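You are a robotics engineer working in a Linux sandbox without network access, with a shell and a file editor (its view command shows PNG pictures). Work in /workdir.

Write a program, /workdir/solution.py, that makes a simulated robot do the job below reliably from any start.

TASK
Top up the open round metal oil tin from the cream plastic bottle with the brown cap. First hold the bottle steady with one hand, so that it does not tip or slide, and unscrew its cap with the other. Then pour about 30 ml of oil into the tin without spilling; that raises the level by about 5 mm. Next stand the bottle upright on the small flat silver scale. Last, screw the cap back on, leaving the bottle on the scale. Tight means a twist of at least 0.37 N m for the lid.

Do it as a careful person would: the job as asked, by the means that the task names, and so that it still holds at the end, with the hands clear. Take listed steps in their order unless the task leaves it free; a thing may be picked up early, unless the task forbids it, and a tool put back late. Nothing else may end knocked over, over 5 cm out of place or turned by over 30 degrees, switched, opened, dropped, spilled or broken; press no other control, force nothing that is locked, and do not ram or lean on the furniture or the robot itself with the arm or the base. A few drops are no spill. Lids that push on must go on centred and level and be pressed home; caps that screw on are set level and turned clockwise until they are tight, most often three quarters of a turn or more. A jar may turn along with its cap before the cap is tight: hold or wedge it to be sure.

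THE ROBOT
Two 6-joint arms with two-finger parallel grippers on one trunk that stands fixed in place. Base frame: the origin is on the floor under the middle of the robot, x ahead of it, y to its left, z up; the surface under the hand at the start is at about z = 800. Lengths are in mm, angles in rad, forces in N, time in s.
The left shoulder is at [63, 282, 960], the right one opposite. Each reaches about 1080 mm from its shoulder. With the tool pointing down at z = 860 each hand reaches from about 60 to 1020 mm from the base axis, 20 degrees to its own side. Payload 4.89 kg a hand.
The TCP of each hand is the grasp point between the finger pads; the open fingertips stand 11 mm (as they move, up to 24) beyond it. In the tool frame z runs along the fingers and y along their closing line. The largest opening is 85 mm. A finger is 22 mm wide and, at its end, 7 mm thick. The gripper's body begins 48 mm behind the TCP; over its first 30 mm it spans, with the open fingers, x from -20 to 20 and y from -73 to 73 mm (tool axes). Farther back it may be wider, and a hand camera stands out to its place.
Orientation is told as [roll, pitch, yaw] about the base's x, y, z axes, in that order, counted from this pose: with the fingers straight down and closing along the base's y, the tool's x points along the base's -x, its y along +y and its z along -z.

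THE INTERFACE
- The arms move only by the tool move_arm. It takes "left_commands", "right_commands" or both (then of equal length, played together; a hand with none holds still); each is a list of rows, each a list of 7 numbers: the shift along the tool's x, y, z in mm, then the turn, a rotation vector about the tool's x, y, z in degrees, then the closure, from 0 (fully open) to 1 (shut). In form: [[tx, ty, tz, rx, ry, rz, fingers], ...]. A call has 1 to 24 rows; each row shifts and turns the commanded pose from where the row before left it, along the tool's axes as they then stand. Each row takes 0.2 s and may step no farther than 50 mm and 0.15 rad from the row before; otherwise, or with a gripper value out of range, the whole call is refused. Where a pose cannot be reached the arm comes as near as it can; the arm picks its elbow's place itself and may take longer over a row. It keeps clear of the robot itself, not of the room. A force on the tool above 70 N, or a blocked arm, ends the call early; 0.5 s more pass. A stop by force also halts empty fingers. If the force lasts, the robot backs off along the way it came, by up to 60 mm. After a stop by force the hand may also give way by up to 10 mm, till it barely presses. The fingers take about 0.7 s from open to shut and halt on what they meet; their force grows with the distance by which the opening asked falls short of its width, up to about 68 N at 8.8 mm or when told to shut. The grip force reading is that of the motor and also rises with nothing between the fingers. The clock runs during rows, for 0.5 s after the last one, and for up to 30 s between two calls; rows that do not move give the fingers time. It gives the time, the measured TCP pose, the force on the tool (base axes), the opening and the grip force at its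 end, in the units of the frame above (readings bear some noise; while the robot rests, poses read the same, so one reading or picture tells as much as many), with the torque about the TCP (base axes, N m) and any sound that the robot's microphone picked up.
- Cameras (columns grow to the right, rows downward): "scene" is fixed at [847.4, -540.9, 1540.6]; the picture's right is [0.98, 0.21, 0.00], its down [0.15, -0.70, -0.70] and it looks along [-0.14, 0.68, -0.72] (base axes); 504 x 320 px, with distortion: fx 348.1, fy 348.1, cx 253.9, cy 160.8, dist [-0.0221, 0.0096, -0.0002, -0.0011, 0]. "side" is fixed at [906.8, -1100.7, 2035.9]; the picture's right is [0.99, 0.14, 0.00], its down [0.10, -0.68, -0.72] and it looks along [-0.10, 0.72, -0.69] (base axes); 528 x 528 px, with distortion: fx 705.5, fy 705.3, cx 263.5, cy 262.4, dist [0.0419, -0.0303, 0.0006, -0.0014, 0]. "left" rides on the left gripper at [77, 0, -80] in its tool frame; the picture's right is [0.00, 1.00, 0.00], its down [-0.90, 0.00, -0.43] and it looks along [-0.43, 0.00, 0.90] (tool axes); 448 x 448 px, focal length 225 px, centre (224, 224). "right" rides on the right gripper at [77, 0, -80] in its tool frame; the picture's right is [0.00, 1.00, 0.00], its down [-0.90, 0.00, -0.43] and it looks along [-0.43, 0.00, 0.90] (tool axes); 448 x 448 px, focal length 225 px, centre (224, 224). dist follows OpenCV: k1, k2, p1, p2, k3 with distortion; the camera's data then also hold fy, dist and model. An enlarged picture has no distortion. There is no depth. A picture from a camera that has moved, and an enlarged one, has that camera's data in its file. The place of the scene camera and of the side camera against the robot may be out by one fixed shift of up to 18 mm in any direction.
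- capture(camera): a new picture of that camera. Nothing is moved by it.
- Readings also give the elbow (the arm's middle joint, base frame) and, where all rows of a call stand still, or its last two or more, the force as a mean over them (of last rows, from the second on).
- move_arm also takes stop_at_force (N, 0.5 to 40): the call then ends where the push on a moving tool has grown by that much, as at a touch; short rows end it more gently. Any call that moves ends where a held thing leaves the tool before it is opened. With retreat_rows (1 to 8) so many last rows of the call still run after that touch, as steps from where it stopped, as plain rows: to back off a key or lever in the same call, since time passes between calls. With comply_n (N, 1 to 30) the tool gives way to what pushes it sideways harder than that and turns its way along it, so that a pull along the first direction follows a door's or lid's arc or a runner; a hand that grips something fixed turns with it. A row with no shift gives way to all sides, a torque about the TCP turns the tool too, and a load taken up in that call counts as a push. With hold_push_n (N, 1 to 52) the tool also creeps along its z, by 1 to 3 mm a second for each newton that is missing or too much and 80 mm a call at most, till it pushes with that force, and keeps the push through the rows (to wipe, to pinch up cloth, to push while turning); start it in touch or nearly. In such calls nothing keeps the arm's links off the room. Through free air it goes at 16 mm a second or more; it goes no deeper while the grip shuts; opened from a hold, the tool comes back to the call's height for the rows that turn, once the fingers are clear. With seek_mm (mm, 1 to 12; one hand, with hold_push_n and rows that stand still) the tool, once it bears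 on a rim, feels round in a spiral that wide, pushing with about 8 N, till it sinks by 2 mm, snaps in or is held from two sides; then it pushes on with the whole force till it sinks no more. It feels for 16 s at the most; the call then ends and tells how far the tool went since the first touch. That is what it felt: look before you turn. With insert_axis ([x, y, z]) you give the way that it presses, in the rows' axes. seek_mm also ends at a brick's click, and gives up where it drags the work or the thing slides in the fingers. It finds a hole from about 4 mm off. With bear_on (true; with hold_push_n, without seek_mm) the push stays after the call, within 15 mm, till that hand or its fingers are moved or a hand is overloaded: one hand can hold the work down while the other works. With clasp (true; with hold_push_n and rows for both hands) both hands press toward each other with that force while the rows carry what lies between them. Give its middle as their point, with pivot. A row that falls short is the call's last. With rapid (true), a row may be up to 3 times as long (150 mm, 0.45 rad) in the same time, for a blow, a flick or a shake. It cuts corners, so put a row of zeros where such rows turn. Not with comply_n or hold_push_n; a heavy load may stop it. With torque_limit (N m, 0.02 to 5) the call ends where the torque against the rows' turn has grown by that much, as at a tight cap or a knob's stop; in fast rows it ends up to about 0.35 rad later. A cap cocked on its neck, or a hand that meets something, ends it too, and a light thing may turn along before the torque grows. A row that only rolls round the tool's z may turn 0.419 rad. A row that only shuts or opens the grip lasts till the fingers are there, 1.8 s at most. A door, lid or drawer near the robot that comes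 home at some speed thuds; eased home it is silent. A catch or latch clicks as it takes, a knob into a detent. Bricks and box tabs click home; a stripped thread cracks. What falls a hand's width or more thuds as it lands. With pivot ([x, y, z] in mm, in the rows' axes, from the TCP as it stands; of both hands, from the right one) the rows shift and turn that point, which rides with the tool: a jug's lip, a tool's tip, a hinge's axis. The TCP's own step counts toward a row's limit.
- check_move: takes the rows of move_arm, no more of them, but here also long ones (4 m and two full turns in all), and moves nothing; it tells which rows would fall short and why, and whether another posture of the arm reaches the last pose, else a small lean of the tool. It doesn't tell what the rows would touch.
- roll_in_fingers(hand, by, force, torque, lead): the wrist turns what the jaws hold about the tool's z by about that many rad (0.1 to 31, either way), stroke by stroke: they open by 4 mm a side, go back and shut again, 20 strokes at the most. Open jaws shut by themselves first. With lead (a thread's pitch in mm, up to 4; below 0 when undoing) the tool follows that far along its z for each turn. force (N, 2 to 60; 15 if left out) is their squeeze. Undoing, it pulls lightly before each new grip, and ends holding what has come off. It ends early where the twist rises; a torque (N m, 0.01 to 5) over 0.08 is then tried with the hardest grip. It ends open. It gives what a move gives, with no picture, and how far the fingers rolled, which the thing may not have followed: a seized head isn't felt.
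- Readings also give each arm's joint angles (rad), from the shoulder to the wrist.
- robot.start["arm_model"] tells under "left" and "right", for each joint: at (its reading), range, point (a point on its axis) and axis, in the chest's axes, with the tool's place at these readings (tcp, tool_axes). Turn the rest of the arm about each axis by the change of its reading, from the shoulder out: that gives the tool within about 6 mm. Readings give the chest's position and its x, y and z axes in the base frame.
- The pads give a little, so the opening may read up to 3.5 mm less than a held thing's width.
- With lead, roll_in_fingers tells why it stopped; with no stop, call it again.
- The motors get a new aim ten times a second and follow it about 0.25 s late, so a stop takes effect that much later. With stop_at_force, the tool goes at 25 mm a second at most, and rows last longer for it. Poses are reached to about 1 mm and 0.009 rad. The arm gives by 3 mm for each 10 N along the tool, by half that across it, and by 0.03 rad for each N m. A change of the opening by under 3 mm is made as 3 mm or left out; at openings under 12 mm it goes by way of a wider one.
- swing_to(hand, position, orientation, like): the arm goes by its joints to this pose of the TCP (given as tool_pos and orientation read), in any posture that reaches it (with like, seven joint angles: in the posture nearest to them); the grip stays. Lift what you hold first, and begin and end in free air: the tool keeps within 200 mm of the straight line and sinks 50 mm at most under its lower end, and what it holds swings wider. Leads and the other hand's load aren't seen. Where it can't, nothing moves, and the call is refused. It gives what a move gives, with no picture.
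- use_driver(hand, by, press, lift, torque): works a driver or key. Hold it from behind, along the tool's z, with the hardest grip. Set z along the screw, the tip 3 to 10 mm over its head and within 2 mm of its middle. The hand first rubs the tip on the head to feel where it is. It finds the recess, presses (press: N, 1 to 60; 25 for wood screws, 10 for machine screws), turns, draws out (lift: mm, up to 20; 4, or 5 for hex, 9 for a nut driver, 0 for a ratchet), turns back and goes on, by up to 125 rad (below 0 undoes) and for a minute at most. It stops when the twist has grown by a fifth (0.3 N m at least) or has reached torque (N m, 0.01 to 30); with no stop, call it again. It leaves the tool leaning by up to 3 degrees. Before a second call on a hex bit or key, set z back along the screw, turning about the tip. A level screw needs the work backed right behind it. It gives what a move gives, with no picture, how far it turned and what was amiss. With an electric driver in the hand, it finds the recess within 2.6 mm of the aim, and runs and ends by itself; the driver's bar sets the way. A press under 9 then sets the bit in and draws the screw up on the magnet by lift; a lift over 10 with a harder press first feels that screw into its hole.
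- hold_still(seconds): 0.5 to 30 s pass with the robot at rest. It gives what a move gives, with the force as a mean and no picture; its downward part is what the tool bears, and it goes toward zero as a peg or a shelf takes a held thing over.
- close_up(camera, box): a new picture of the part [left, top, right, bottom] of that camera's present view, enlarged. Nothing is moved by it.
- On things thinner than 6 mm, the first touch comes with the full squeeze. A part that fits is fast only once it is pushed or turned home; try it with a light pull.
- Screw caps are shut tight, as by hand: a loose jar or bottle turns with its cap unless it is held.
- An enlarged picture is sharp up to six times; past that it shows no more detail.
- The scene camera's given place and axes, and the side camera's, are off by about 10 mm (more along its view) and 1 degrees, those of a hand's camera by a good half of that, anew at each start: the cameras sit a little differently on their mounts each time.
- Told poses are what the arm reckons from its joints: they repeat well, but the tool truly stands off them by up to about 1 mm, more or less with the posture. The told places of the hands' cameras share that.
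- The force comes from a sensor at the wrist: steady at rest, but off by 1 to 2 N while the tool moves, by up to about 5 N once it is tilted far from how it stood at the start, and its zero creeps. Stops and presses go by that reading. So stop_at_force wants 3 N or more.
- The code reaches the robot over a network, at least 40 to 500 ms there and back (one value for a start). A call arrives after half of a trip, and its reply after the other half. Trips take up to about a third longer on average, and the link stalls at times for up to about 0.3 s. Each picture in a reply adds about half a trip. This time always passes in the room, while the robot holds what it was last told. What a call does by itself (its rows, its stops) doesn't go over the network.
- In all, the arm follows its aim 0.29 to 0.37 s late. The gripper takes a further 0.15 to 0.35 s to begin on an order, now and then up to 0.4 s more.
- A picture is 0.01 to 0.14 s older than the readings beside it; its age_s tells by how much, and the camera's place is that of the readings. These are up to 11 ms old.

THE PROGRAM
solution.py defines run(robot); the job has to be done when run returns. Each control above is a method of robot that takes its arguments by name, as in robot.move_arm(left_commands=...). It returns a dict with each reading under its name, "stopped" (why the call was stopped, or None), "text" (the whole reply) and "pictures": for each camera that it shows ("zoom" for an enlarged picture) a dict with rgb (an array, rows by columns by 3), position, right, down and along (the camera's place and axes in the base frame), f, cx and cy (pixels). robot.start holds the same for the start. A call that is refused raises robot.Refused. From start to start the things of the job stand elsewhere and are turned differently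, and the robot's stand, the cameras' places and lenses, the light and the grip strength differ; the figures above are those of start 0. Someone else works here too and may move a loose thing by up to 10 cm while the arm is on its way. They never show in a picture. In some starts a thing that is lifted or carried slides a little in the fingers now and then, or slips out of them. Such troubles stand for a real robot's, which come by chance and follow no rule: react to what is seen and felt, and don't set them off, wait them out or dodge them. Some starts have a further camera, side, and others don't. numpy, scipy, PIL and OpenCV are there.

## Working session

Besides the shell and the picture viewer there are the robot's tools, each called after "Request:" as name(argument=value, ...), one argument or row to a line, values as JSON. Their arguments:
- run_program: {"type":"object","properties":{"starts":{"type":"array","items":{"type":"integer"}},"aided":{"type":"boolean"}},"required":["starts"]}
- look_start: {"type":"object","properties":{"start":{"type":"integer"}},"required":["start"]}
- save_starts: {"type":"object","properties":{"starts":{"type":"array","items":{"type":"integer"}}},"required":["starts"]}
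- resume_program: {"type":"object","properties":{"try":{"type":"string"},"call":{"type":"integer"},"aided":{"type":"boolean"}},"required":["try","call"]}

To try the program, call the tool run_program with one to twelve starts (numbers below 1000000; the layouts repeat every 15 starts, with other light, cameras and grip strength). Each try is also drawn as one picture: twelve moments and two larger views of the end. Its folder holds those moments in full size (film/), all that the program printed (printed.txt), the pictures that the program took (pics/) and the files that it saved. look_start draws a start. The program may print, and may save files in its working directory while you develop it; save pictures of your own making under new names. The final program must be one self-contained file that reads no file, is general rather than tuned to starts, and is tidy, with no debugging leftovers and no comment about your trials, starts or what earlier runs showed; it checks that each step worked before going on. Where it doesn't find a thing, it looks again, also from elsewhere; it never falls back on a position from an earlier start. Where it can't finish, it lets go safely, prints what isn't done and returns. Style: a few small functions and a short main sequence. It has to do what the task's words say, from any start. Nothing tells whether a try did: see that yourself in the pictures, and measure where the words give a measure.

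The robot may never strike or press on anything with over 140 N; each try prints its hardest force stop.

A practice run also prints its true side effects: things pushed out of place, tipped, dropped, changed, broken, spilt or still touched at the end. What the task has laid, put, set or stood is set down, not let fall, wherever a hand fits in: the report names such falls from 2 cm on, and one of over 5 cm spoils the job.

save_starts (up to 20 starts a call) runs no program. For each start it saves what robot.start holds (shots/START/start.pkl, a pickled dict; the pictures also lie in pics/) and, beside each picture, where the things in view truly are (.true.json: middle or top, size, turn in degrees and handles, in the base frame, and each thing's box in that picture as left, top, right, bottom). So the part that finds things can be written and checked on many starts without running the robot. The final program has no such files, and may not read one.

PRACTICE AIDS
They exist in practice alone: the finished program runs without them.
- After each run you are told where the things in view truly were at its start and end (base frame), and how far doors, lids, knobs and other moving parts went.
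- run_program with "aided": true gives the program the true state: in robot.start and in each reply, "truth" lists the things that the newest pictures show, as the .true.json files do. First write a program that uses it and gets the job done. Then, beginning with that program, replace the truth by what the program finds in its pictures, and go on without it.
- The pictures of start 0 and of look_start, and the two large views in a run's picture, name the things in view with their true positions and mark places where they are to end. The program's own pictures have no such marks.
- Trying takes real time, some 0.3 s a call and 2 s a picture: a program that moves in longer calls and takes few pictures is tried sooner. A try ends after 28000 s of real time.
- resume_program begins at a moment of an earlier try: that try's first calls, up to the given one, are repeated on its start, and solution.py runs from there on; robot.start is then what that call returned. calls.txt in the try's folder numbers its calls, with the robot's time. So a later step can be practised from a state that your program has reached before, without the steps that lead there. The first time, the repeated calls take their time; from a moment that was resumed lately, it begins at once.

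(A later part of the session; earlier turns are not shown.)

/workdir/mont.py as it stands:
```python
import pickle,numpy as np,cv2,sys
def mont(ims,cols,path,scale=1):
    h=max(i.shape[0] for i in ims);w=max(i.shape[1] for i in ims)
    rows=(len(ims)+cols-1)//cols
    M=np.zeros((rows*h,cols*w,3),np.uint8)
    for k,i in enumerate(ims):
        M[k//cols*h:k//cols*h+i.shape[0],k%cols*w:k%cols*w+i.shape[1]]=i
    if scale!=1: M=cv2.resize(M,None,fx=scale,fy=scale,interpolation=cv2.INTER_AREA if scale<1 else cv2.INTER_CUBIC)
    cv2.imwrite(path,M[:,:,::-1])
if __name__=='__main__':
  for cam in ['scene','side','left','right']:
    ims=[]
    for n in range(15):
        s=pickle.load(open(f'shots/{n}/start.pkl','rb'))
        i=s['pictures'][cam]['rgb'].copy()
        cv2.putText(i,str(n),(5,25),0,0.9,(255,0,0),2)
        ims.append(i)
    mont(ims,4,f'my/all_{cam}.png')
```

```bash
cd /workdir; wc -l src/main.py; sed -n 1,330p src/main.py
```

```text
1013 src/main.py
"""Tops up the oil tin from the bottle, stands the bottle on the scale and screws its cap back on.

The left hand holds and carries the bottle; the right hand works the cap and watches the oil.
All things are found in the hand cameras' pictures. Lengths are in mm and angles in degrees.
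The place of a thing is the middle of its foot; that of a cap is the foot of a bottle that it would shut.
"""
from collections import namedtuple
from itertools import product

import cv2
import numpy as np
from scipy.optimize import least_squares
from scipy.signal import fftconvolve
from scipy.spatial.transform import Rotation

UP = np.array([0.0, 0.0, 1.0])
TOOL_DOWN = np.diag([-1.0, 1.0, -1.0])
CAMERA_IN_TOOL = np.array([77.0, 0.0, -80.0])
TABLE = 800.0
CELL = 2.5
PLAN = np.mgrid[400:1150:CELL, -450:450:CELL, TABLE:TABLE + 1].T[0].transpose(1, 0, 2)  # places on the bench
BOTTLE_WIDTH, GRIP_HEIGHT, MOUTH_HEIGHT = 54.0, 83.0, 158.0
CAP_WIDTH, CAP_MIDDLE, CAP_PITCH = 29.5, 153.0, 5.0
CAP_RISE = 4.5  # how much higher a cap sits before it is screwed on
TIN_INSIDE = 44.0
BESIDE_TIN = 80.0  # from the tin's middle to that of the upright bottle
DOSE_ML, TIGHT_NM = 30.0, 0.37
CARRY_HEIGHT, CARRY_STEP = 70.0, 15  # the height of the carried bottle's foot, and the length of a row with a load
HANDY_PLACE = np.array([740.0, 80.0, TABLE])  # both hands reach a bottle held over it
FAR_PLACE = np.array([760.0, 350.0, TABLE])  # a bottle held over it leaves the bench to the right hand
HANDS_APART = 45  # the least difference of their headings when both hands are at the bottle
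FLIP_HEADING = -112  # of the right hand as it turns a cap over


class Trouble(Exception):
    """A step did not work."""


# ---------------------------------------------------------------- geometry

def turn(axis, degrees):
    return Rotation.from_rotvec(np.multiply(axis, degrees), degrees=True).as_matrix()


def toward(heading):
    return turn(UP, heading)[:, 0]


def bearing(vector):
    return np.degrees(np.arctan2(vector[1], vector[0]))


def tool_axes(heading, lean, camera_on_top):
    """Fingers that lean from straight down toward the heading and close along a level line."""
    return turn(UP, heading) @ turn([0, 1, 0], -lean) @ TOOL_DOWN @ turn(UP, 180 * camera_on_top)


def rings(*radii_and_heights):
    """Points on level circles about the z axis."""
    angles = np.radians(np.arange(2, 360, 4))
    return np.concatenate([np.c_[r * np.cos(angles), r * np.sin(angles), np.full(90, z)] for r, z in radii_and_heights])


def slab(length, width, corner, height):
    """Points round a level rectangle with rounded corners."""
    circle = rings((corner, height))
    return circle + np.sign(circle) * [length / 2 - corner, width / 2 - corner, 0]


def placed(body, pose):
    """The body's points at a pose: a place and, where it matters, a heading."""
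    return body @ turn(UP, pose[3:].sum()).T + pose[:3]


# ---------------------------------------------------------------- what the things look like

def ramp(value, none, full):
    return np.clip((value - none) / (full - none), 0, 1)


def brightness(rgb):
    return np.log(rgb + 20)


def tints(rgb):
    """How much redder than green, and how much greener than blue, each pixel is."""
    red, green, blue = np.moveaxis(np.log(rgb + 8), -1, 0)
    return red - green, green - blue


def cap_brown(rgb):
    return ramp(np.minimum(*tints(rgb)), 0.05, 0.45)


def deep_brown(rgb):
    return ramp(np.minimum(*tints(rgb)), 0.3, 0.45)


def redness(rgb):
    return ramp(tints(rgb)[0], 0.05, 0.3)


def oil_olive(rgb):
    red, yellow = tints(rgb)
    return ramp(yellow - 2 * np.abs(red), 0.1, 0.3)


def display_mint(rgb):
    red, yellow = tints(rgb)
    return ramp(red, -0.04, -0.09) * ramp(red, -0.35, -0.25) * ramp(yellow, -0.08, -0.02) * ramp(rgb[..., 1], 70, 110)


# body: points whose hull is the outline; edges: the image that shows that outline; sharpness: to how many mm;
# fit: the share of the outline that has to show; colour: what shows on the top face; patch: on what share of it;
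# headings: the ways it may be turned; cover: points whose hull hides a part of the outline.
Thing = namedtuple("Thing", "name body edges sharpness fit colour patch headings cover", defaults=(None, None))
BOTTLE = Thing("bottle", rings((14, 161), (15, 160), (15, 141), (14.3, 140)), redness, 0.6, 0.5, cap_brown, 0.9)
COLLAR = Thing("bottle's collar", rings((14.3, 142), (15, 141), (14.3, 140)), redness, 0.6, 0.5, redness, 0.08,
               cover=rings((13, 143), (13.5, 160)))
CAP = Thing("cap", rings((14, 16), (15, 15), (15, 0)), redness, 0.8, 0.5, deep_brown, 0.3)
CAP_ON_SIDE = CAP._replace(body=(CAP.body - 8 * UP) @ turn([0, 1, 0], 90).T + 15 * UP)
TIN = Thing("tin", rings((44.5, 40)), brightness, 2.0, 0.62, oil_olive, 0.15)
SCALE = Thing("scale", slab(220, 166, 18, 18), brightness, 5.0, 0.68, display_mint, 0.015, range(-90, 90, 5))
SURE_FIT = 0.75


# ---------------------------------------------------------------- vision

class View:
    """A picture with its camera's place, corrected for the camera's mount and colour cast."""

    def __init__(self, picture, mount, white=1.0):
        told = np.c_[picture["right"], picture["down"], picture["along"]]
        self.rgb = (picture["rgb"] / white).astype(np.float32)
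        self.place = picture["position"] + told @ mount[:3]
        self.axes = told @ turn(mount[3:], 1)
        self.f, self.centre = picture["f"], np.array([picture["cx"], picture["cy"]]) - 0.5

    def project(self, points):
        local = (points - self.place) @ self.axes
        return self.centre + self.f * local[..., :2] / np.maximum(local[..., 2:], 1.0)

    def colours(self, points):
        return sample(self.rgb, self.project(points))


def sample(image, pixels):
    """The image's values at a table of pixels; NaN outside it."""
    return cv2.remap(image, pixels.astype(np.float32), None, cv2.INTER_LINEAR, borderValue=(np.nan,) * 3)


def find_edges(image, pixels, normals, reach):
    """The strongest edge along each pixel's normal, and its strength. A grey image has to fall there."""
    steps = np.linspace(-reach, reach, 41)
    lines = pixels[:, None] + steps[:, None] * normals[:, None]
    half = max(0.7, reach / 16) * normals[:, None]
    fall = np.nan_to_num(sample(image, lines - half) - sample(image, lines + half))
    strength = (np.linalg.norm(fall, axis=2) if fall.ndim == 3 else np.maximum(fall, 0)) + 1e-6
    best = np.argmax(strength * (1 - 0.6 * (steps / reach) ** 2), axis=1)
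    weights = strength ** 3 * (np.abs(steps - steps[best, None]) <= max(1.0, reach / 12))
    return pixels + (weights @ steps / weights.sum(1))[:, None] * normals, strength.max(1)


def outline(pixels, count=72):
    """Evenly spaced points on the hull of the pixels, as blends of them, and the normals there."""
    hull = cv2.convexHull(pixels.astype(np.float32), returnPoints=False)[:, 0]
    hull = np.r_[hull, hull[0]]
    sides = np.diff(pixels[hull], axis=0)
    ends = np.r_[0, np.cumsum(np.linalg.norm(sides, axis=1))]
    at = np.interp((np.arange(count) + 0.5) / count * ends[-1], ends, np.arange(len(ends)))
    side, part = at.astype(int), at[:, None] % 1
    points = np.eye(len(pixels))
    normals = sides[side][:, ::-1] * [1, -1]
    return (1 - part) * points[hull[side]] + part * points[hull[side + 1]], normals / np.hypot(*normals.T)[:, None]


def fit_outline(view, thing, pose):
    """Moves the thing till its outline lies on edges. Gives its pose and the share of the outline that fits."""
    image = thing.edges(view.rgb)
    scale = view.f / np.linalg.norm(placed(thing.body, pose).mean(0) - view.place)

    def pixels(points, step=0):
        return view.project(placed(points, pose + step))

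    for reach in np.maximum(2.0, scale * np.geomspace(12, thing.sharpness, 6)):
        blend, normals = outline(pixels(thing.body))
        points = blend @ thing.body
        if thing.cover is not None:
            cover = cv2.convexHull(pixels(thing.cover).astype(np.float32))
            seen = [cv2.pointPolygonTest(cover, tuple(pixel), False) < 0 for pixel in pixels(points)]
            points, normals = points[seen], normals[seen]
        if len(points) < 20:
            return pose, 0.0
        edges, strength = find_edges(image, pixels(points), normals, reach)
        weights = np.minimum(1, strength / max(0.15, np.percentile(strength, 60)))

        def misses(step):
            return ((pixels(points, step) - edges) * normals).sum(1)

        pose = pose + least_squares(lambda step: np.r_[weights * misses(step), 0.02 * step], 0 * pose,
                                    loss="cauchy", f_scale=reach / 6).x
    return pose, np.mean((np.abs(misses(0)) < reach / 3) & (strength > 0.1))


def edge_directions(image, faint):
    """Each pixel's edge as a complex number whose angle is twice its direction; edges over faint count as 1."""
    slope = np.nan_to_num(np.atleast_3d(cv2.Sobel(image, -1, 1, 0) + 1j * cv2.Sobel(image, -1, 0, 1)))
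    return (slope ** 2).sum(2) / ((np.abs(slope) ** 2).sum(2) + faint ** 2)


def from_above(views, height):
    """Each view as a plan of the bench at a height over it, and the edges in those plans."""
    plans = [view.colours(PLAN + height * UP) for view in views]
    return plans, np.array([edge_directions(cv2.GaussianBlur(brightness(plan), (0, 0), 1.5), 0.2) for plan in plans])


def bare_place(views):
    """The barest place on that part of the bench where the right hand can turn every way."""
    plans, edges = from_above(views, 0)
    seen = np.isfinite(plans).all(3)
    busy = cv2.GaussianBlur((np.abs(edges).sum(0) + 0.05) / (seen.sum(0) + 0.05), (0, 0), 30 / CELL)
    handy = np.linalg.norm(PLAN - [680, -200, TABLE], axis=2) < 150
    return PLAN[handy][busy[handy].argmin()]


def spot(views, thing):
    """The likeliest poses on the bench of a thing's top face, from its edges and colour as seen from above."""
    plans, edges = from_above(views, thing.body[:, 2].max())
    colour = np.mean([np.nan_to_num(thing.colour(plan)) for plan in plans], axis=0)
    size = int(np.hypot(*thing.body[:, :2].T).max() / CELL) + 3
    headings, scores = thing.headings or [0], []
    for heading in headings:
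        corners = (thing.body[:90] @ turn(UP, heading).T)[:, 1::-1] / CELL + size
        face = cv2.fillConvexPoly(np.zeros((2 * size + 1,) * 2, np.float32), np.int32(16 * corners), 1, shift=4)
        border = edge_directions(face, 2)
        scores.append(fftconvolve(edges.mean(0), border.conj() / np.abs(border).sum(), "same").real
                      * ramp(fftconvolve(colour, face / face.sum(), "same"), 0, thing.patch))
    scores = np.array(scores)
    for _ in range(3):
        k, i, j = np.unravel_index(scores.argmax(), scores.shape)
        note("   spot", thing.name, PLAN[i, j], headings[k], round(scores.max(), 3))  # DEV
        if scores[k, i, j] > 0.03:
            yield np.r_[PLAN[i, j], headings[k]] if thing.headings else PLAN[i, j]
        scores[:, np.linalg.norm(PLAN - PLAN[i, j], axis=2) < size * CELL / 2] = 0


def pad_edges():
    """Points on the edges of the open finger pads in the tool frame, each with its edge's run and lighter side."""
    edges = [((5, 42.6, 11), (-5, 42.6, 11), (0, -1, 0), 8),
             ((-11, 42.6, 4), (-11, 42.6, -22), (0, -1, 0), 14),
             ((11, 43.5, 8), (11, 47.5, 8), (0, 0, 1), 8),
             ((11, 44.5, -25.9), (11, 48, -25.9), (0, 0, 1), 8),
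             ((11, 43.85, 4), (11, 43.85, -22), (0, 1, 0), 14),
             ((11, 49, -4), (11, 49, -22), (0, -1, 0), 8)]
    one = np.array([(point, np.subtract(end, start), lighter)
                    for start, end, lighter, count in edges for point in np.linspace(start, end, count)])
    return np.concatenate([one, one * [1, -1, 1]]).transpose(1, 0, 2)


def calibrate(pictures, place, axes):
    """A hand camera's mount error, from where it shows its own fingers, and its colour cast."""
    brightest = np.max([picture["rgb"] for picture in pictures], axis=0).astype(np.float32)
    dark = -brightness(brightest.mean(2))
    points, runs, lighter = pad_edges() @ axes.T
    points += place
    told = View(pictures[-1], np.zeros(6))
    normals = (told.project(points + 0.01 * runs) - told.project(points))[:, ::-1] * [1, -1]
    outward = np.sign(((told.project(points + lighter) - told.project(points)) * normals).sum(1))
    normals *= (outward / np.hypot(*normals.T))[:, None]
    shifts = np.mgrid[-18:19:1.5, -18:19:1.5, -28:29:2].reshape(3, -1).T
    pixels = told.project(points - (shifts @ told.axes.T)[:, None])
    contrast = np.clip(sample(dark, pixels - 2.5 * normals) - sample(dark, pixels + 2.5 * normals), -1, 0.5)
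    mount = np.r_[shifts[np.nanargmax(contrast.mean(1))], 0, 0, 0]
    for reach in (3, 3, 2):
        edges, _ = find_edges(dark, View(pictures[-1], mount).project(points), normals, reach)
        mount = least_squares(lambda m: np.r_[((View(pictures[-1], m).project(points) - edges) * normals).sum(1),
                                              m[3:] * [3, 3, 1]], mount, loss="soft_l1", f_scale=0.3).x
    light = brightest[brightest.mean(2) > np.median(brightest)]
    return mount, np.median(light / light.mean(1, keepdims=True), axis=0)


def oil_depth(view, tin):
    """How far under the rim the oil stands: where the tin's far wall darkens."""
    depths = np.arange(4, 39, 0.05)
    wall = TIN_INSIDE * np.array([toward(bearing(tin - view.place) + side) for side in range(-45, 46)])
    red = brightness(view.colours(tin + wall + (40 - depths)[:, None, None] * UP))[..., 0]
    fall = np.maximum(np.median(np.nan_to_num(red[:-20] - red[20:]), axis=1), 0)
    weights = fall ** 3 * (np.abs(depths[10:-10] - depths[10 + fall.argmax()]) < 1.2)
    return weights @ depths[10:-10] / (weights.sum() + 1e-9)


# ---------------------------------------------------------------- the arms

class Arm:
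    """One arm with its gripper and its camera."""

    def __init__(self, robot, hand):
        self.robot, self.hand = robot, hand
        self.mount, self.white, self.closure = np.zeros(6), 1.0, 0.0
        self.read(robot.start)

    def read(self, reply):
        keys = "tool_pos", "orientation", "wrist_force", "torque", "width"
        self.place, angles, self.force, self.torque, self.width = (np.array(reply[f"{self.hand}_{k}"]) for k in keys)
        self.force = np.array(reply.get(f"{self.hand}_mean force", self.force))
        self.axes = Rotation.from_euler("xyz", angles).as_matrix() @ TOOL_DOWN
        self.time, self.picture = reply["time"], None
        trace(self, reply)  # DEV
        return reply["stopped"]

    def rows(self, poses, step, degrees):
        rows, place, axes = [], self.place, self.axes
        for new_place, new_axes in poses:
            spin = Rotation.from_matrix(axes.T @ new_axes).as_rotvec(degrees=True)
            shift = (new_place - place) @ axes
            count = int(max(np.linalg.norm(shift) / step, np.linalg.norm(spin) / degrees) + 0.999) or 1
            rows += [np.r_[shift @ turn(spin, k / count) / count, spin / count, self.closure].tolist()
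                     for k in range(count)]
            place, axes = new_place, new_axes
        return rows

    def move(self, *poses, step=40, degrees=7.5, **limits):
        """Goes through poses (place, axes); tells whether one of the limits ended the move."""
        rows = self.rows(poses, step, degrees)
        for first in range(0, len(rows), 24):
            stopped = self.read(self.robot.move_arm(**{f"{self.hand}_commands": rows[first:first + 24]}, **limits))
            if stopped and (not limits or "left the tool" in stopped):
                raise Trouble(stopped)
            if stopped:
                return True
```

```bash
cd /workdir; sed -n 330,700p src/main.py
```

```text
                return True
        if np.linalg.norm(self.place - poses[-1][0]) > 10:
            raise Trouble(f"the {self.hand} hand does not reach its aim")
        return False

    def swing(self, place, axes, posture):
        angles = Rotation.from_matrix(axes @ TOOL_DOWN).as_euler("xyz").tolist()
        if self.read(self.robot.swing_to(hand=self.hand, position=place.tolist(), orientation=angles, like=posture)):
            raise Trouble(f"the {self.hand} arm was stopped in its swing")

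    def raised(self, height):
        """The present pose, taken up to the height if it lies lower."""
        return self.place + max(0, height - self.place[2]) * UP, self.axes

    def shift(self, by, **options):
        return self.move((self.place + by, self.axes), **options)

    def lower(self, depth):
        """Goes down gently till the hand or its load touches something."""
        if not self.shift(-depth * UP, step=2, stop_at_force=3):
            raise Trouble(f"the {self.hand} hand met nothing under it")

    def rest(self, rows=3):
        self.move(*[(self.place, self.axes)] * rows)

    def open_to(self, width):
        self.closure = 1 - width / 85
        self.rest(1)

    def holds(self, width):
        self.rest(1)
        return self.closure == 1 and -3 < self.width - width < 6

    def grip(self, width, name):
        self.open_to(0)
        if abs(self.width - width) > 3:
            raise Trouble(f"the {name} is not between the fingers")

    def reaches(self, pose):
        reply = self.robot.check_move(**{f"{self.hand}_commands": self.rows([pose], 200, 30)})
        return not any("fall short" in key for key in reply)

    def look(self):
        self.picture = self.robot.capture(camera=self.hand)["pictures"][self.hand]
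        return View(self.picture, self.mount, self.white)

    def close_up(self, points):
        """An enlarged view of the points, or None if they are out of sight."""
        pixels = (self.look() if self.picture is None else View(self.picture, self.mount)).project(points)
        middle, half = pixels.mean(0), max(38, 0.75 * np.ptp(pixels, axis=0).max())
        size = self.picture["rgb"].shape[1::-1]
        if np.any(middle < 0) or np.any(middle > size):
            return None
        box = np.r_[np.maximum(middle - half, 0), np.minimum(middle + half, size)].astype(int).tolist()
        return View(self.robot.close_up(camera=self.hand, box=box)["pictures"]["zoom"], self.mount, self.white)


LOOKOUTS = {"left": [((620, 310, 1080), -48, 58), ((560, 150, 1080), 5, 62), ((560, 230, 1090), -22, 45),
                     ((680, 70, 1090), -10, 55)],
            "right": [((640, -280, 1100), 50, 35), ((560, -30, 1130), -5, 35), ((560, -220, 1150), 25, 28),
                      ((540, -220, 1100), 0, 0)]}
CAMERA_ON_TOP_POSTURE = [-0.4, 0.3, 0.0, 1.6, -0.8, -0.6, -1.0]


def lookout(arm, number):
    place, heading, lean = LOOKOUTS[arm.hand][number]
    return np.array(place, float), tool_axes(heading, lean, arm.hand == "left")


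def locate(arms, thing, guesses):
    """The thing's pose where it fits best in close-ups round the guesses, or None. A sure fit ends the look."""
    best, found = thing.fit, None
    for guess, arm in product(guesses, arms):
        view = arm.close_up(placed(thing.body, guess))
        if view is None:
            continue
        pose, share = fit_outline(view, thing, guess)
        show(arm, view, thing, guess, pose, share)  # DEV
        if share > best and np.all(np.abs(pose[:3] - guess[:3] - 5 * UP) < [35, 35, 19]):
            best, found = share, pose
        if best > SURE_FIT:
            break
    return found


def around(place):
    """The place and others in two rings about it."""
    return [place + radius * toward(heading)
            for radius, step in ((0, 360), (22, 60), (44, 30)) for heading in range(0, 360, step)]


def still_there(arm, thing, pose):
    """The thing's pose from a new look, or None if it is hidden or has been moved."""
    seen = locate((arm,), thing, [pose, *spot([arm.look()], thing)])
    return seen if seen is not None and np.linalg.norm(seen[:2] - pose[:2]) < 18 else None


def search(arms, thing, views=()):
    """The thing's pose from the views at hand, or else from new ones: from here, then from lookout after lookout."""
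    if views and (pose := locate(arms, thing, spot(views, thing))) is not None:
        return pose
    for number, arm in product((None, 0, 1, 2, 3), arms):
        if number is not None:
            arm.move(arm.raised(TABLE + 280), lookout(arm, number))
        if (pose := locate((arm,), thing, spot([arm.look()], thing))) is not None:
            return pose
    raise Trouble(f"the {thing.name} was not found")


class Job:
    """The two arms and how things stand."""

    def __init__(self, robot):
        self.robot = robot
        self.left, self.right = Arm(robot, "left"), Arm(robot, "right")
        self.bottle = self.tin = self.scale = None
        self.bare = None  # a free place on the bench
        self.top = BOTTLE  # what the bottle is known by: its cap or, once open, its collar
        self.lifted = False
        self.slid = np.zeros(3)  # how far the bottle's neck has slid, in the left tool frame
        self.cap_in_hand = None  # the held cap's place in the right tool frame
        self.first_depth = None  # of the oil under the tin's rim


# ---------------------------------------------------------------- the bottle

def side_heading(foot):
    """The heading from which the left hand takes a bottle that stands there."""
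    return bearing(foot - [60, 420, 0])


def bottle_hold(foot, back=0, rise=0):
    heading = side_heading(foot)
    return foot + (GRIP_HEIGHT + rise) * UP - back * toward(heading), tool_axes(heading, 80, True)


def held_foot(job):
    """The place of the upright bottle in the left hand."""
    return job.left.place + job.left.axes @ job.slid - GRIP_HEIGHT * UP if job.lifted else job.bottle


def close_in(job):
    """Brings the open left hand round the bottle, looking on the way. Tells whether the bottle stayed in place."""
    for back, rise in ((130, 130), (85, 30), (45, 5), (0, 0)):
        job.left.move(bottle_hold(job.bottle, back, rise))
        seen = locate((job.left,), job.top, [job.bottle])
        if seen is None or np.linalg.norm(seen - job.bottle) > (8 if back < 50 else 25):
            return False
        job.bottle = seen
    job.left.move(bottle_hold(job.bottle))
    return True


def release_bottle(job):
    left = job.left
    left.open_to(85)
    job.lifted, job.slid = False, np.zeros(3)
    if left.place[2] < TABLE + 200:
        back = -toward(bearing(left.axes[:, 2]))
        left.move((left.place + 70 * back + 25 * UP, left.axes), (left.place + 110 * back + 130 * UP, left.axes))


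def follow_slide(job):
    """Sees how the lifted bottle sits in the fingers. If it has slid too far, takes a new hold of it."""
    left = job.left
    rolled = left.axes @ tool_axes(bearing(left.axes[:, 2]), 80, True).T
    collar = COLLAR._replace(body=COLLAR.body @ rolled.T, cover=COLLAR.cover @ rolled.T)
    foot = left.place - GRIP_HEIGHT * rolled[:, 2]
    seen = locate((left,), collar, [foot + left.axes @ job.slid - down * rolled[:, 2] for down in (0, 12, 24, 36)])
    if seen is not None:
        job.slid = (seen - foot) @ left.axes
    note("SLID", round(bottle_roll(left)), job.slid, seen is not None)  # DEV
    if seen is None or np.linalg.norm(job.slid) > 22:
        right_bottle(job)
        clear_right(job, job.bottle)
        set_down(job, job.bottle)
        raise Trouble("the bottle slid in the fingers")


def carry_bottle(job, place, heading=None):
    """Lifts the bottle and carries it to stand over the place."""
    left = job.left
    job.lifted = True
    left.shift((TABLE + CARRY_HEIGHT - held_foot(job)[2]) * UP, step=12)
    if not left.holds(BOTTLE_WIDTH):
        raise Trouble("the bottle left the hand")
    if job.top is COLLAR:
        follow_slide(job)
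    left.move(carry_pose(job, place, heading), step=CARRY_STEP)


def carry_pose(job, place, heading=None):
    axes = tool_axes(side_heading(place) if heading is None else heading, 80, True)
    return np.r_[place[:2], TABLE + CARRY_HEIGHT + GRIP_HEIGHT] - axes @ job.slid, axes


def set_down(job, foot):
    """Lowers the bottle till it stands, lets it settle and takes a new hold of it."""
    left = job.left
    left.move(carry_pose(job, foot), step=CARRY_STEP)
    left.lower(left.place[2] - GRIP_HEIGHT - foot[2] + 15)
    left.open_to(66)
    job.bottle, job.lifted, job.slid = foot, False, np.zeros(3)
    seen = locate((left,), job.top, around(foot)[:7])
    if seen is None or abs(seen[2] - foot[2]) > 12:
        raise Trouble("the bottle does not stand where it was set")
    job.bottle = seen
    left.move(bottle_hold(seen))
    left.grip(BOTTLE_WIDTH, "bottle")


# ---------------------------------------------------------------- the cap

def cap_hold(foot, heading, rise=0):
    axes = tool_axes(heading, 25, False)
    return foot + (CAP_MIDDLE + rise) * UP - 11 * axes[:, 2], axes


def longest_stroke(right, foot):
    """How far the right hand can turn the cap of a bottle that stands there; 0 if it is out of reach."""
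    first = side_heading(foot) + HANDS_APART
    return next((stroke for stroke in (60, 45, 30) if right.reaches(cap_hold(foot, first + stroke + 3, 45))), 0)


def stroke_headings(right, foot):
    """The headings between which the right hand turns the cap."""
    first = side_heading(foot) + HANDS_APART
    return first, first + max(25, longest_stroke(right, foot))


def cap_is_on(job):
    view = job.left.close_up(placed(BOTTLE.body, held_foot(job)))
    return np.nanmean(redness(view.colours(held_foot(job) + rings((6, CAP_MIDDLE + 3))[None]))) > 0.5


def grip_cap(right, cap, heading):
    """Takes a new hold of the cap. Gives the twist that the hand read while it was still free."""
    right.open_to(48)
    right.move(cap_hold(cap, heading), step=15)
    free = right.torque[2]
    right.grip(CAP_WIDTH, "cap")
    return free


def twist(arm, foot, angle, degrees=7.5, **limits):
    """Turns the hand about the bottle's axis, following the thread; tells whether a limit stopped it."""
    angles = np.linspace(0, angle, int(abs(angle) / degrees + 0.999) + 1)[1:]
    return arm.move(*[(foot + turn(UP, a) @ (arm.place - foot) + a / 360 * CAP_PITCH * UP, turn(UP, a) @ arm.axes)
                      for a in angles], **limits)


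def comes_off(right):
    """Whether the cap follows a light pull."""
    right.rest()
    before = right.force[2]
    right.shift(4 * UP, step=2)
    right.rest()
    note("   pull", round(right.force[2] - before, 1))  # DEV
    if before - right.force[2] < 2.5 and right.force[2] > -4:
        return True
    right.shift(-4 * UP)
    return False


def loosen(right, cap, first, last):
    """Turns the cap counterclockwise, stroke by stroke, till it comes off in the hand."""
    for _ in range(16):
        grip_cap(right, cap, first)
        twist(right, cap, last - first, degrees=5)
        cap = cap + (last - first) / 360 * CAP_PITCH * UP
        if comes_off(right):
            return
    raise Trouble("the cap did not come off")


def seat_cap(job, heading):
    """Sets the held cap on the neck, feeling round for it. Gives the cap's place."""
    right = job.right
    axes = cap_hold(job.bottle, heading)[1]
    right.move(*[(job.bottle + rise * UP - axes @ job.cap_in_hand, axes) for rise in (45, 26)], step=CARRY_STEP)
    neck = locate((right, job.left), COLLAR, [job.bottle])
    if neck is None:
        raise Trouble("the bottle's neck was not seen")
    home = neck - right.axes @ job.cap_in_hand
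    for aside in (0, -6, 6):
        right.move((home + aside * toward(heading) + 26 * UP, right.axes))
        right.lower(35)
        note("TOUCH", right.place - home)  # DEV
        right.move(*[(right.place, right.axes)] * 2, hold_push_n=5, seek_mm=6, insert_axis=(-UP @ right.axes).tolist())
        note("SEAT", right.place - home)  # DEV
        if right.holds(CAP_WIDTH) and right.place[2] < home[2] + 10:
            job.cap_in_hand, job.top = None, BOTTLE
            return neck + CAP_RISE * UP
    raise Trouble("the cap did not go on the neck")


def turn_home(right, cap, first, last):
    """Turns the cap clockwise, stroke by stroke, till it resists. Gives how far it turned and its place."""
    turned = 0
    while turned < 450:
        grip_cap(right, cap, last)
        resists = twist(right, cap, first - last, degrees=2.5, torque_limit=0.35)
        stroke = last - bearing(right.axes[:, 2])
        turned, cap = turned + stroke, cap - stroke / 360 * CAP_PITCH * UP
        if resists:
            break
    note("TURNED", round(turned))  # DEV
    return turned, cap


def tighten(right, cap, heading):
    """Turns the cap on in small steps and lets it go. Gives the twist that it bore, in N m."""
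    free, twists = grip_cap(right, cap, heading), []
    for _ in range(12):
        twist(right, cap, -2)
        twists.append(right.torque[2])
        if np.mean(twists[-2:]) - free > 1.5 * TIGHT_NM:
            break
    right.open_to(48)
    note("TIGHT", np.array(twists) - right.torque[2], round(free - right.torque[2], 2))  # DEV
    return np.mean(twists[-2:]) - right.torque[2]


def clear_right(job, *places):
    """Takes the right hand to the right of the bottle, the tin and the places. It keeps a cap that it has taken off."""
    right = job.right
    if job.cap_in_hand is None or not right.holds(CAP_WIDTH):
        job.cap_in_hand = None
        right.open_to(48)
    foot = held_foot(job)
    at_bottle = np.linalg.norm(right.place[:2] - foot[:2]) < 60
    x, y = min([foot, job.tin, *places], key=lambda place: place[1])[:2]
    right.move(right.raised((foot[2] if at_bottle else TABLE) + 195),
               (np.array([min(x - 60, 900), min(y - 130, 0), TABLE + 205]), tool_axes(50, 33, False)), step=CARRY_STEP)


# ---------------------------------------------------------------- a fallen cap

def study_cap(right, guess):
    """The pose of a loose cap near the guess (with a heading if it lies on its side) and whether its top is up."""
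    view = right.close_up(placed(CAP.body, guess))
    if view is None:
        return None, False
    fits = [fit_outline(view, CAP, guess)]
    fits += [fit_outline(view, CAP_ON_SIDE, np.r_[guess, heading]) for heading in range(0, 180, 30)]
    cap, share = max(fits, key=lambda fit: fit[1])
    show(right, view, CAP if len(cap) == 3 else CAP_ON_SIDE, np.r_[guess, cap[3:]], cap, share)  # DEV
    if share < CAP.fit or not -20 < cap[2] - TABLE < 55:
        return None, False
    rim, inside = brightness(view.colours(cap[:3] + rings((13.6, 16), (11.3, 16)).reshape(2, -1, 3))).mean(2)
    note("   lies", np.array([fit[1] for fit in fits]), round(np.nanmedian(rim - inside), 2))  # DEV
    return cap, len(cap) == 3 and np.nanmedian(rim - inside) < 0.15


def bench_hold(place, heading, lean, rise):
    """The right hand's pose at a cap that lies there, with the fingertips so high over the surface."""
    axes = tool_axes(heading, lean, False)
    tips = 23.5 * abs(axes[2, 2]) + 11 * abs(axes[2, 0])
    return np.r_[place[:2] - 11 * axes[:2, 2], place[2] + tips + rise], axes


def find_cap(right):
    """Looks for the cap from one lookout after another, and then from close by."""
    for number in range(4):
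        right.move(right.raised(TABLE + 200), lookout(right, number))
        seen = (study_cap(right, guess)[0] for guess in spot([right.look()], CAP))
        cap = next((cap for cap in seen if cap is not None), None)
        if cap is not None:
            right.move(*[bench_hold(cap, bearing(cap[:2] - [60, -420]), 25, rise) for rise in (170, 70)])
            cap, top_up = study_cap(right, cap[:3])
        if cap is not None:
```

```bash
cd /workdir; sed -n 700,1020p src/main.py
```

```text
        if cap is not None:
            return cap, top_up
    raise Trouble("the cap was not found")


def pick_cap(right, cap, heading):
    """Tries to take the cap off its surface, from the heading where its lie allows; tells whether that worked."""
    heading, leans = (heading, [25]) if len(cap) == 3 else ((cap[3] + 125) % 180 - 125, [0, 25, -25])
    lean = next((lean for lean in leans if right.reaches(bench_hold(cap, heading, lean, 70))), None)
    if lean is None:
        return False
    right.open_to(42)
    right.move(bench_hold(cap, heading, lean, 70), bench_hold(cap, heading, lean, 45))
    right.lower(55)
    right.shift(4 * UP)
    note("PICK", heading, right.place - bench_hold(cap, heading, lean, 0)[0])  # DEV
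    if right.place[2] < bench_hold(cap, heading, lean, 11)[0][2]:
        right.open_to(0)
    if right.holds(CAP_WIDTH):
        return True
    right.open_to(42)
    return False


def lay_cap(right, place, heading, lean):
    """Sets the held cap down on the place and takes the hand up."""
    right.move(right.raised(TABLE + 95), bench_hold(place, heading / 2, 0, 70), bench_hold(place, heading, 0, 70),
               bench_hold(place, heading, lean, 25), step=CARRY_STEP)
    right.lower(35)
    right.open_to(42)
    right.move(right.raised(place[2] + 80), bench_hold(place, heading, 0, 150))


def fetch_cap(job):
    """Picks up a cap that has fallen. One that lies wrong is turned at a bare place, a quarter at a time."""
    right = job.right
    carry_bottle(job, FAR_PLACE)
    for heading in (30, 90, 0, 60, -45, 45, 75, 15):
        cap, top_up = find_cap(right)
        if not pick_cap(right, cap, heading):
            continue
        if top_up:
            job.cap_in_hand = (cap + (8 - CAP_MIDDLE) * UP - right.place) @ right.axes * [1, 0, 1]
            return
        lay_cap(right, job.bare, FLIP_HEADING, -60)
    raise Trouble("the cap could not be picked up")


# ---------------------------------------------------------------- the oil

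def pour_heading(tin):
    """The left hand's heading as it pours: about straight ahead, or to the right for a tin far to the right."""
    return min(3, side_heading(tin) + 30)


def pour_pose(job, roll):
    """The left hand's pose for a roll of the bottle, its mouth low over the tin from 40 degrees on."""
    heading = pour_heading(job.tin)
    upright = tool_axes(heading, 80, True)
    axes = upright @ turn(UP, roll)
    along = axes @ upright.T @ UP
    lowest = np.interp(roll, [25, 50], [CARRY_HEIGHT, 42])
    mouth = job.tin + max(97, lowest + MOUTH_HEIGHT * along[2] + BOTTLE_WIDTH / 2 * np.hypot(*along[:2])) * UP
    mouth += np.interp(roll, [0, 40], [BESIDE_TIN, 12]) * toward(heading + 90)
    return mouth - (MOUTH_HEIGHT - GRIP_HEIGHT) * along - axes @ job.slid, axes


def tin_lookout(right, tin):
    """A pose within reach from which the right camera sees the oil on the tin's far wall."""
    for heading, distance in ((52, 235), (42, 260), (36, 300)):
        axes = tool_axes(heading, 33, False)
        pose = tin + distance * (0.915 * UP - toward(heading)) - axes @ CAMERA_IN_TOOL, axes
        if right.reaches(pose):
            return pose
    raise Trouble("the tin is out of reach")


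def come_to_tin(job):
    """Brings the upright bottle beside the tin and the right camera before it."""
    right = job.right
    for _ in range(4):
        heading = pour_heading(job.tin)
        carry_bottle(job, job.tin + BESIDE_TIN * toward(heading + 90), heading)
        right.move(tin_lookout(right, job.tin), step=CARRY_STEP)
        seen = still_there(right, TIN, job.tin)
        if seen is not None:
            job.tin = seen
            return
        clear_right(job)
        carry_bottle(job, FAR_PLACE)
        job.tin = search((right,), TIN)
    raise Trouble("the tin did not stay in place")


def oil_poured(job):
    """How many ml the tin has gained since this was first asked."""
    view = job.right.close_up(placed(TIN.body, job.tin))
    seen, share = fit_outline(view, TIN, job.tin)
    if share < 0.5 or np.linalg.norm(seen - job.tin) > 8:
        show(job.right, view, TIN, job.tin, seen, share)  # DEV
        raise Trouble("the tin is no longer in its place")
    depth = oil_depth(view, job.tin)
    job.first_depth = job.first_depth or depth
    return (job.first_depth - depth) * np.pi * TIN_INSIDE ** 2 / 1000


def bottle_roll(left):
    return np.degrees(np.arctan2(-left.axes[2, 1], left.axes[2, 0]))


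def tilt(job, roll):
    now = bottle_roll(job.left)
    job.left.move(*[pour_pose(job, on_way) for on_way in np.linspace(now, roll, int(abs(roll - now) / 7) + 2)[1:]])


def right_bottle(job):
    if job.lifted and bottle_roll(job.left) > 3:
        tilt(job, 0)


def start_stream(job):
    """Tilts the bottle, ever more slowly, till oil runs."""
    roll, before = max(bottle_roll(job.left), 40), oil_poured(job)
    while oil_poured(job) < before + 2:
        if roll > 120:
            raise Trouble("no oil comes out of the bottle")
        follow_slide(job)
        roll += np.interp(roll, [62, 84], [5, 1])
        tilt(job, roll)
    return roll


def trickle(job, roll):
    """Tilts the bottle only as far as keeps a thin stream running, and tilts it back at the dose."""
    poured, rate = oil_poured(job), 2.0
    while poured < DOSE_ML:
        if roll > 120:
            raise Trouble("no more oil comes out of the bottle")
        roll += min(0.5, (DOSE_ML + 3 - poured) / 20) if rate < 1.2 else 0
        before, then = poured, job.left.time
        tilt(job, roll)
        poured = oil_poured(job)
        rate = (poured - before) / (job.left.time - then)
        note("POUR", round(roll, 1), round(poured, 1), round(rate, 1))  # DEV
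    tilt(job, roll - 14)
    job.left.rest(10)


# ---------------------------------------------------------------- the steps

def find_things(job):
    left, right = job.left, job.right
    pictures = {arm: [job.robot.start["pictures"][arm.hand]] for arm in (left, right)}
    for number in range(4):
        for arm in (right, left):
            place, axes = lookout(arm, number)
            if arm is left and number == 0:
                left.swing(place, axes, CAMERA_ON_TOP_POSTURE)
            else:
                arm.move((place, axes))
            arm.look()
            pictures[arm].append(arm.picture)
    views = []
    for arm in (left, right):
        arm.mount, arm.white = calibrate(pictures[arm], arm.place, arm.axes)
        note(arm.hand, "mount", arm.mount, arm.white)  # DEV
        views += [View(picture, arm.mount, arm.white) for picture in pictures[arm][1:]]
    job.bare = bare_place(views)
    job.bottle = search((left, right), BOTTLE, views)
    job.tin = search((left, right), TIN, views)
    job.scale = search((right, left), SCALE, views)


def hold_bottle(job):
    for _ in range(6):
        if job.left.holds(BOTTLE_WIDTH):
            return
        if job.left.closure or not close_in(job):
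            last = np.r_[held_foot(job)[:2], TABLE + 9]
            release_bottle(job)
            seen = locate((job.left,), job.top, around(last)) if job.top is COLLAR else None
            job.bottle = search((job.left, job.right), job.top) if seen is None else seen
        else:
            job.left.open_to(0)
    raise Trouble("the bottle could not be gripped")


def unscrew_cap(job):
    left, right = job.left, job.right
    if job.cap_in_hand is not None or not cap_is_on(job):
        job.top = COLLAR
        return
    if not longest_stroke(right, held_foot(job)):
        carry_bottle(job, HANDY_PLACE)
    foot = held_foot(job)
    first, last = stroke_headings(right, foot)
    right.open_to(48)
    right.move(cap_hold(foot, first, 45))
    cap = locate((right, left), BOTTLE, [foot])
    if cap is None:
        raise Trouble("the cap was not seen on the bottle")
    loosen(right, cap, first, last)
    job.top = COLLAR
    right.shift(18 * UP, step=6)
    neck = locate((right,), COLLAR, [foot])
    neck = cap if neck is None else neck
    height = right.place[2] + 11 * right.axes[2, 2] - CAP_MIDDLE
    job.cap_in_hand = (np.r_[neck[:2], height] - right.place) @ right.axes * [1, 0, 1]
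    note("INHAND", job.cap_in_hand + CAP_MIDDLE * UP @ right.axes)  # DEV
    clear_right(job)
    if cap_is_on(job):
        job.top = BOTTLE
        raise Trouble("the cap is still on the bottle")


def pour_oil(job):
    come_to_tin(job)
    while (poured := oil_poured(job)) < DOSE_ML - 4:
        trickle(job, start_stream(job))
    note("POURED", round(poured, 1), round(bottle_roll(job.left)) + 14)  # DEV
    right_bottle(job)


def stand_on_scale(job):
    left, right = job.left, job.right
    clear_right(job, job.scale)
    job.scale = search((right,), SCALE)
    if job.cap_in_hand is None:
        fetch_cap(job)
    pan = np.r_[job.scale[:2], TABLE + 18] + 18 * toward(job.scale[3])
    clear_right(job, pan)
    spots = (pan - short * toward(side_heading(pan)) for short in (8, 18, 28, 38))
    spots = (foot for foot in spots if left.reaches(bottle_hold(foot, -5, 50)) and longest_stroke(right, foot))
    foot = next(spots, None)
    if foot is None:
        raise Trouble("the scale is out of reach")
    carry_bottle(job, foot)
    if still_there(right, SCALE, job.scale) is None:
        carry_bottle(job, foot - 200 * toward(side_heading(foot)))
        raise Trouble("the scale is no longer in its place")
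    set_down(job, foot)


def screw_cap_on(job):
    right = job.right
    unscrew_cap(job)
    if job.cap_in_hand is None:
        stand_on_scale(job)
    first, last = stroke_headings(right, job.bottle)
    turned, cap = turn_home(right, seat_cap(job, last), first, last)
    if not 180 < turned < 450:
        raise Trouble("the cap does not run true on its thread")
    if tighten(right, cap, last) < 1.1 * TIGHT_NM:
        raise Trouble("the cap did not get tight")


def let_go(job):
    clear_right(job)
    job.right.move(lookout(job.right, 0))
    release_bottle(job)
    seen = locate((job.left, job.right), BOTTLE, [job.bottle])
    if seen is None or np.linalg.norm(seen - job.bottle) > 8:
        raise Trouble("the bottle is not where it was left")


def put_cap_down(job):
    if job.cap_in_hand is not None:
        job.left.move(lookout(job.left, 0))
        lay_cap(job.right, job.bare, 20, 25)


def put_bottle_back(job):
    right_bottle(job)
    if job.lifted and job.left.holds(BOTTLE_WIDTH):
        set_down(job, job.bottle)


def give_up(job):
    """Sets down what the hands hold and takes them clear."""
    for action in (put_bottle_back, clear_right, release_bottle, put_cap_down):
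        try:
            action(job)
        except (Trouble, job.robot.Refused) as trouble:
            print(f"While letting go: {trouble}.")


def carry_out(job, step):
    """Does a step. After a trouble it rights the bottle, makes sure of its hold and tries again."""
    for attempt in range(5):
        try:
            if attempt:
                right_bottle(job)
                clear_right(job)
                hold_bottle(job)
            snapshot(job, step)  # DEV
            return step(job)
        except Trouble as trouble:
            note("AGAIN", trouble)  # DEV
            print(f"In {step.__name__}: {trouble}.")
    raise Trouble(f"{step.__name__} did not work")


def run(robot):
    job = Job(robot)
    to_do = [hold_bottle, unscrew_cap, pour_oil, stand_on_scale, screw_cap_on, let_go]
    try:
        find_things(job)
        while to_do:
            carry_out(job, to_do[0])
            to_do.pop(0)
    except (Trouble, robot.Refused) as trouble:
        note("TROUBLE", trouble)  # DEV
        print(f"Stopped: {trouble}. Not done: {', '.join(step.__name__ for step in to_do)}.")
        give_up(job)
```

```bash
cd /workdir; ls; ls -d runs/042* 2>/dev/null || ls -d */042*; 
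```

```text
build.py
corpus.py
dev
fm.py
kin.py
ld.py
mm.py
mont.py
my
pics
plot.py
resume.py
runs
shots
solution.py
src
start0
summ.py
survey.py
t1.py
t10.py
t11.py
t12.py
t13.py
t14.py
t15.py
t16.py
t17.py
t18.py
t19.py
t2.py
t20.py
t21.py
t22.py
t23.py
t24.py
t25.py
t26.py
t27.py
t28.py
t29.py
t3.py
t30.py
t31.py
t32.py
t33.py
t34.py
t35.py
t36.py
t37.py
t38.py
t39.py
t4.py
t40.py
t41.py
t42.py
t43.py
t5.py
t6.py
t7.py
t8.py
t9.py
runs/042_start55
runs/042_start56
runs/042_start57
runs/042_start58
```

```bash
cd /workdir; cat dev/debug.py; cat dev/x_drop3.py; cat build.py; cat summ.py; cat fm.py
```

```text
np.set_printoptions(precision=2, suppress=True, linewidth=200)
_LOG = open("log.txt", "w")
_T = [0.0, 0]


def note(*a):
    print(f"{_T[0]:6.1f}", *a, file=_LOG, flush=True)


def trace(arm, reply):
    _T[0] = reply["time"]
    extra = {k: str(v)[:90] for k, v in reply.items() if not k.startswith(("left_", "right_", "chest", "stopped in")) and k not in ("time", "text", "stopped", "pictures", "truth", "arm_model") and "allow a turn" not in k}
    note("      .", arm.hand[0], arm.place, "F", arm.force, "T", arm.torque, "w", arm.width, "g", reply[arm.hand + "_finger_force"], (reply["stopped"] or "")[:70], extra or "")


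def show(arm, view, thing, guess, pose, share):
    _T[1] += 1
    note("   fit", _T[1], arm.hand, thing.name, pose, "d", pose - guess, round(share, 2))
    im = np.clip(view.rgb, 0, 255).astype(np.uint8).copy()
    for p, c in ((guess, (255, 0, 255)), (pose, (0, 255, 0))):
        b, _ = outline(view.project(placed(thing.body, p)))
        for u in view.project(b @ placed(thing.body, p))[::1 if p is pose else 3]:
            cv2.circle(im, tuple(int(round(v)) for v in np.clip(u, -999, 999)), 1, c, -1)
    cv2.putText(im, f"{_T[1]} {arm.hand[0]} {thing.name} {share:.2f}", (4, 16), 0, 0.55, (255, 0, 0), 2)
    cv2.imwrite(f"fit{_T[1]:03}.jpg", im[:, :, ::-1])
    import pickle
    pickle.dump((view.rgb.astype(np.float16), view.place, view.axes, view.f, view.centre, thing.name, guess), open(f"fit{_T[1]:03}.pkl", "wb"))


def snapshot(job, step):
    import pickle
    note("==", step.__name__)
    state = {k: v for k, v in vars(job).items() if k not in ("robot", "left", "right", "top")}
    state.update(top=job.top is COLLAR, arms=[(a.mount, a.white, a.closure) for a in (job.left, job.right)], time=_T[0], step=step.__name__)
    pickle.dump(state, open(f"state_{_T[0]:05.1f}_{step.__name__}.pkl", "wb"))
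_move, _find = Arm.move, find_things
ST = {"n": 0}
WHEN = {(824, 36): (1, 0.3), (756, 87): (2, 1.0), (766, 200): (2, 0.25), (754, 145): (1, 1.0)}
def find_things(job):
    _find(job); ST["job"] = job
    ST["at"] = WHEN[min(WHEN, key=lambda k: np.linalg.norm(job.bottle[:2] - k))]
def move(self, *poses, **kw):
    job = ST.get("job")
    if job and self is job.left and job.lifted and kw.get("step") == CARRY_STEP:
        ST["n"] += 1
        if ST["n"] == ST["at"][0]:
            rows = self.rows(poses, CARRY_STEP, 7.5)[:22]
            rows = rows[:max(1, int(len(rows) * ST["at"][1]))] + [[0] * 6 + [0.25]] * 2
            self.read(self.robot.move_arm(left_commands=rows)); self.read(self.robot.hold_still(seconds=1))
            note("== DROP", self.place); self.closure = 0.25
            raise Trouble("injected drop")
    return _move(self, *poses, **kw)
Arm.move = move
import sys
s=open('src/main.py').read()
if len(sys.argv)>1 and sys.argv[1]=='final':
    s=''.join(l for l in s.splitlines(True) if not l.rstrip().endswith('# DEV'))
else:
    s+=open('dev/debug.py').read()
    for extra in sys.argv[1:]: s+='\n'+open(extra).read()
open('solution.py','w').write(s); compile(s,'solution.py','exec')
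import sys,glob,re,numpy as np
for d in sorted(glob.glob(f'runs/{sys.argv[1]}*'),key=lambda s:int(s.split('start')[1])):
    L=open(d+'/log.txt').read().splitlines(); g=lambda k:[re.sub(r'\s+',' ',l.split(k,1)[1]).strip() for l in L if k in l and '   . ' not in l]
    vec=lambda s:np.array(re.search(r'\[(.*?)\]',s)[1].split(),float)
    fits=[(float(l.split()[-1]),l.split()[2]) for l in L if ' fit ' in l]
    G=[float(l.split(' g ')[1].split()[0]) for l in L if ' g ' in l and '. r' in l]
    S=[np.linalg.norm(vec(x)) for x in g('SLID')]
    print(d[9:],'t',L[-1].split()[0],'g',round(max(G)),'| ml',g('POURED'),'| slid',round(max(S+[0])),'| z',[round(vec(x)[2]) for x in g('TOUCH')+g('SEAT')],'| turn',g('TURNED'),'| T',[vec(x)[-2:].tolist() for x in g('TIGHT')],'| low',[f for f in fits if f[0]<0.6][:8],g('TROUBLE') or '',[a[:60] for a in g('AGAIN')] or '')
import sys,cv2,glob
from mont import mont
d=glob.glob(f'runs/{sys.argv[1]}*')[0]; fs=sorted(glob.glob(d+'/fit*.jpg'))
if len(sys.argv)>4: fs=[f'{d}/fit{int(k):03}.jpg' if k.isdigit() else glob.glob(f'{d}/{k}')[0] for k in sys.argv[4:]]
ims=[cv2.imread(f)[:,:,::-1] for f in fs]; ims=[cv2.resize(i,None,fx=448/max(i.shape),fy=448/max(i.shape)) for i in ims]
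mont(ims,int(sys.argv[2]),'my/a.png',float(sys.argv[3]))
```

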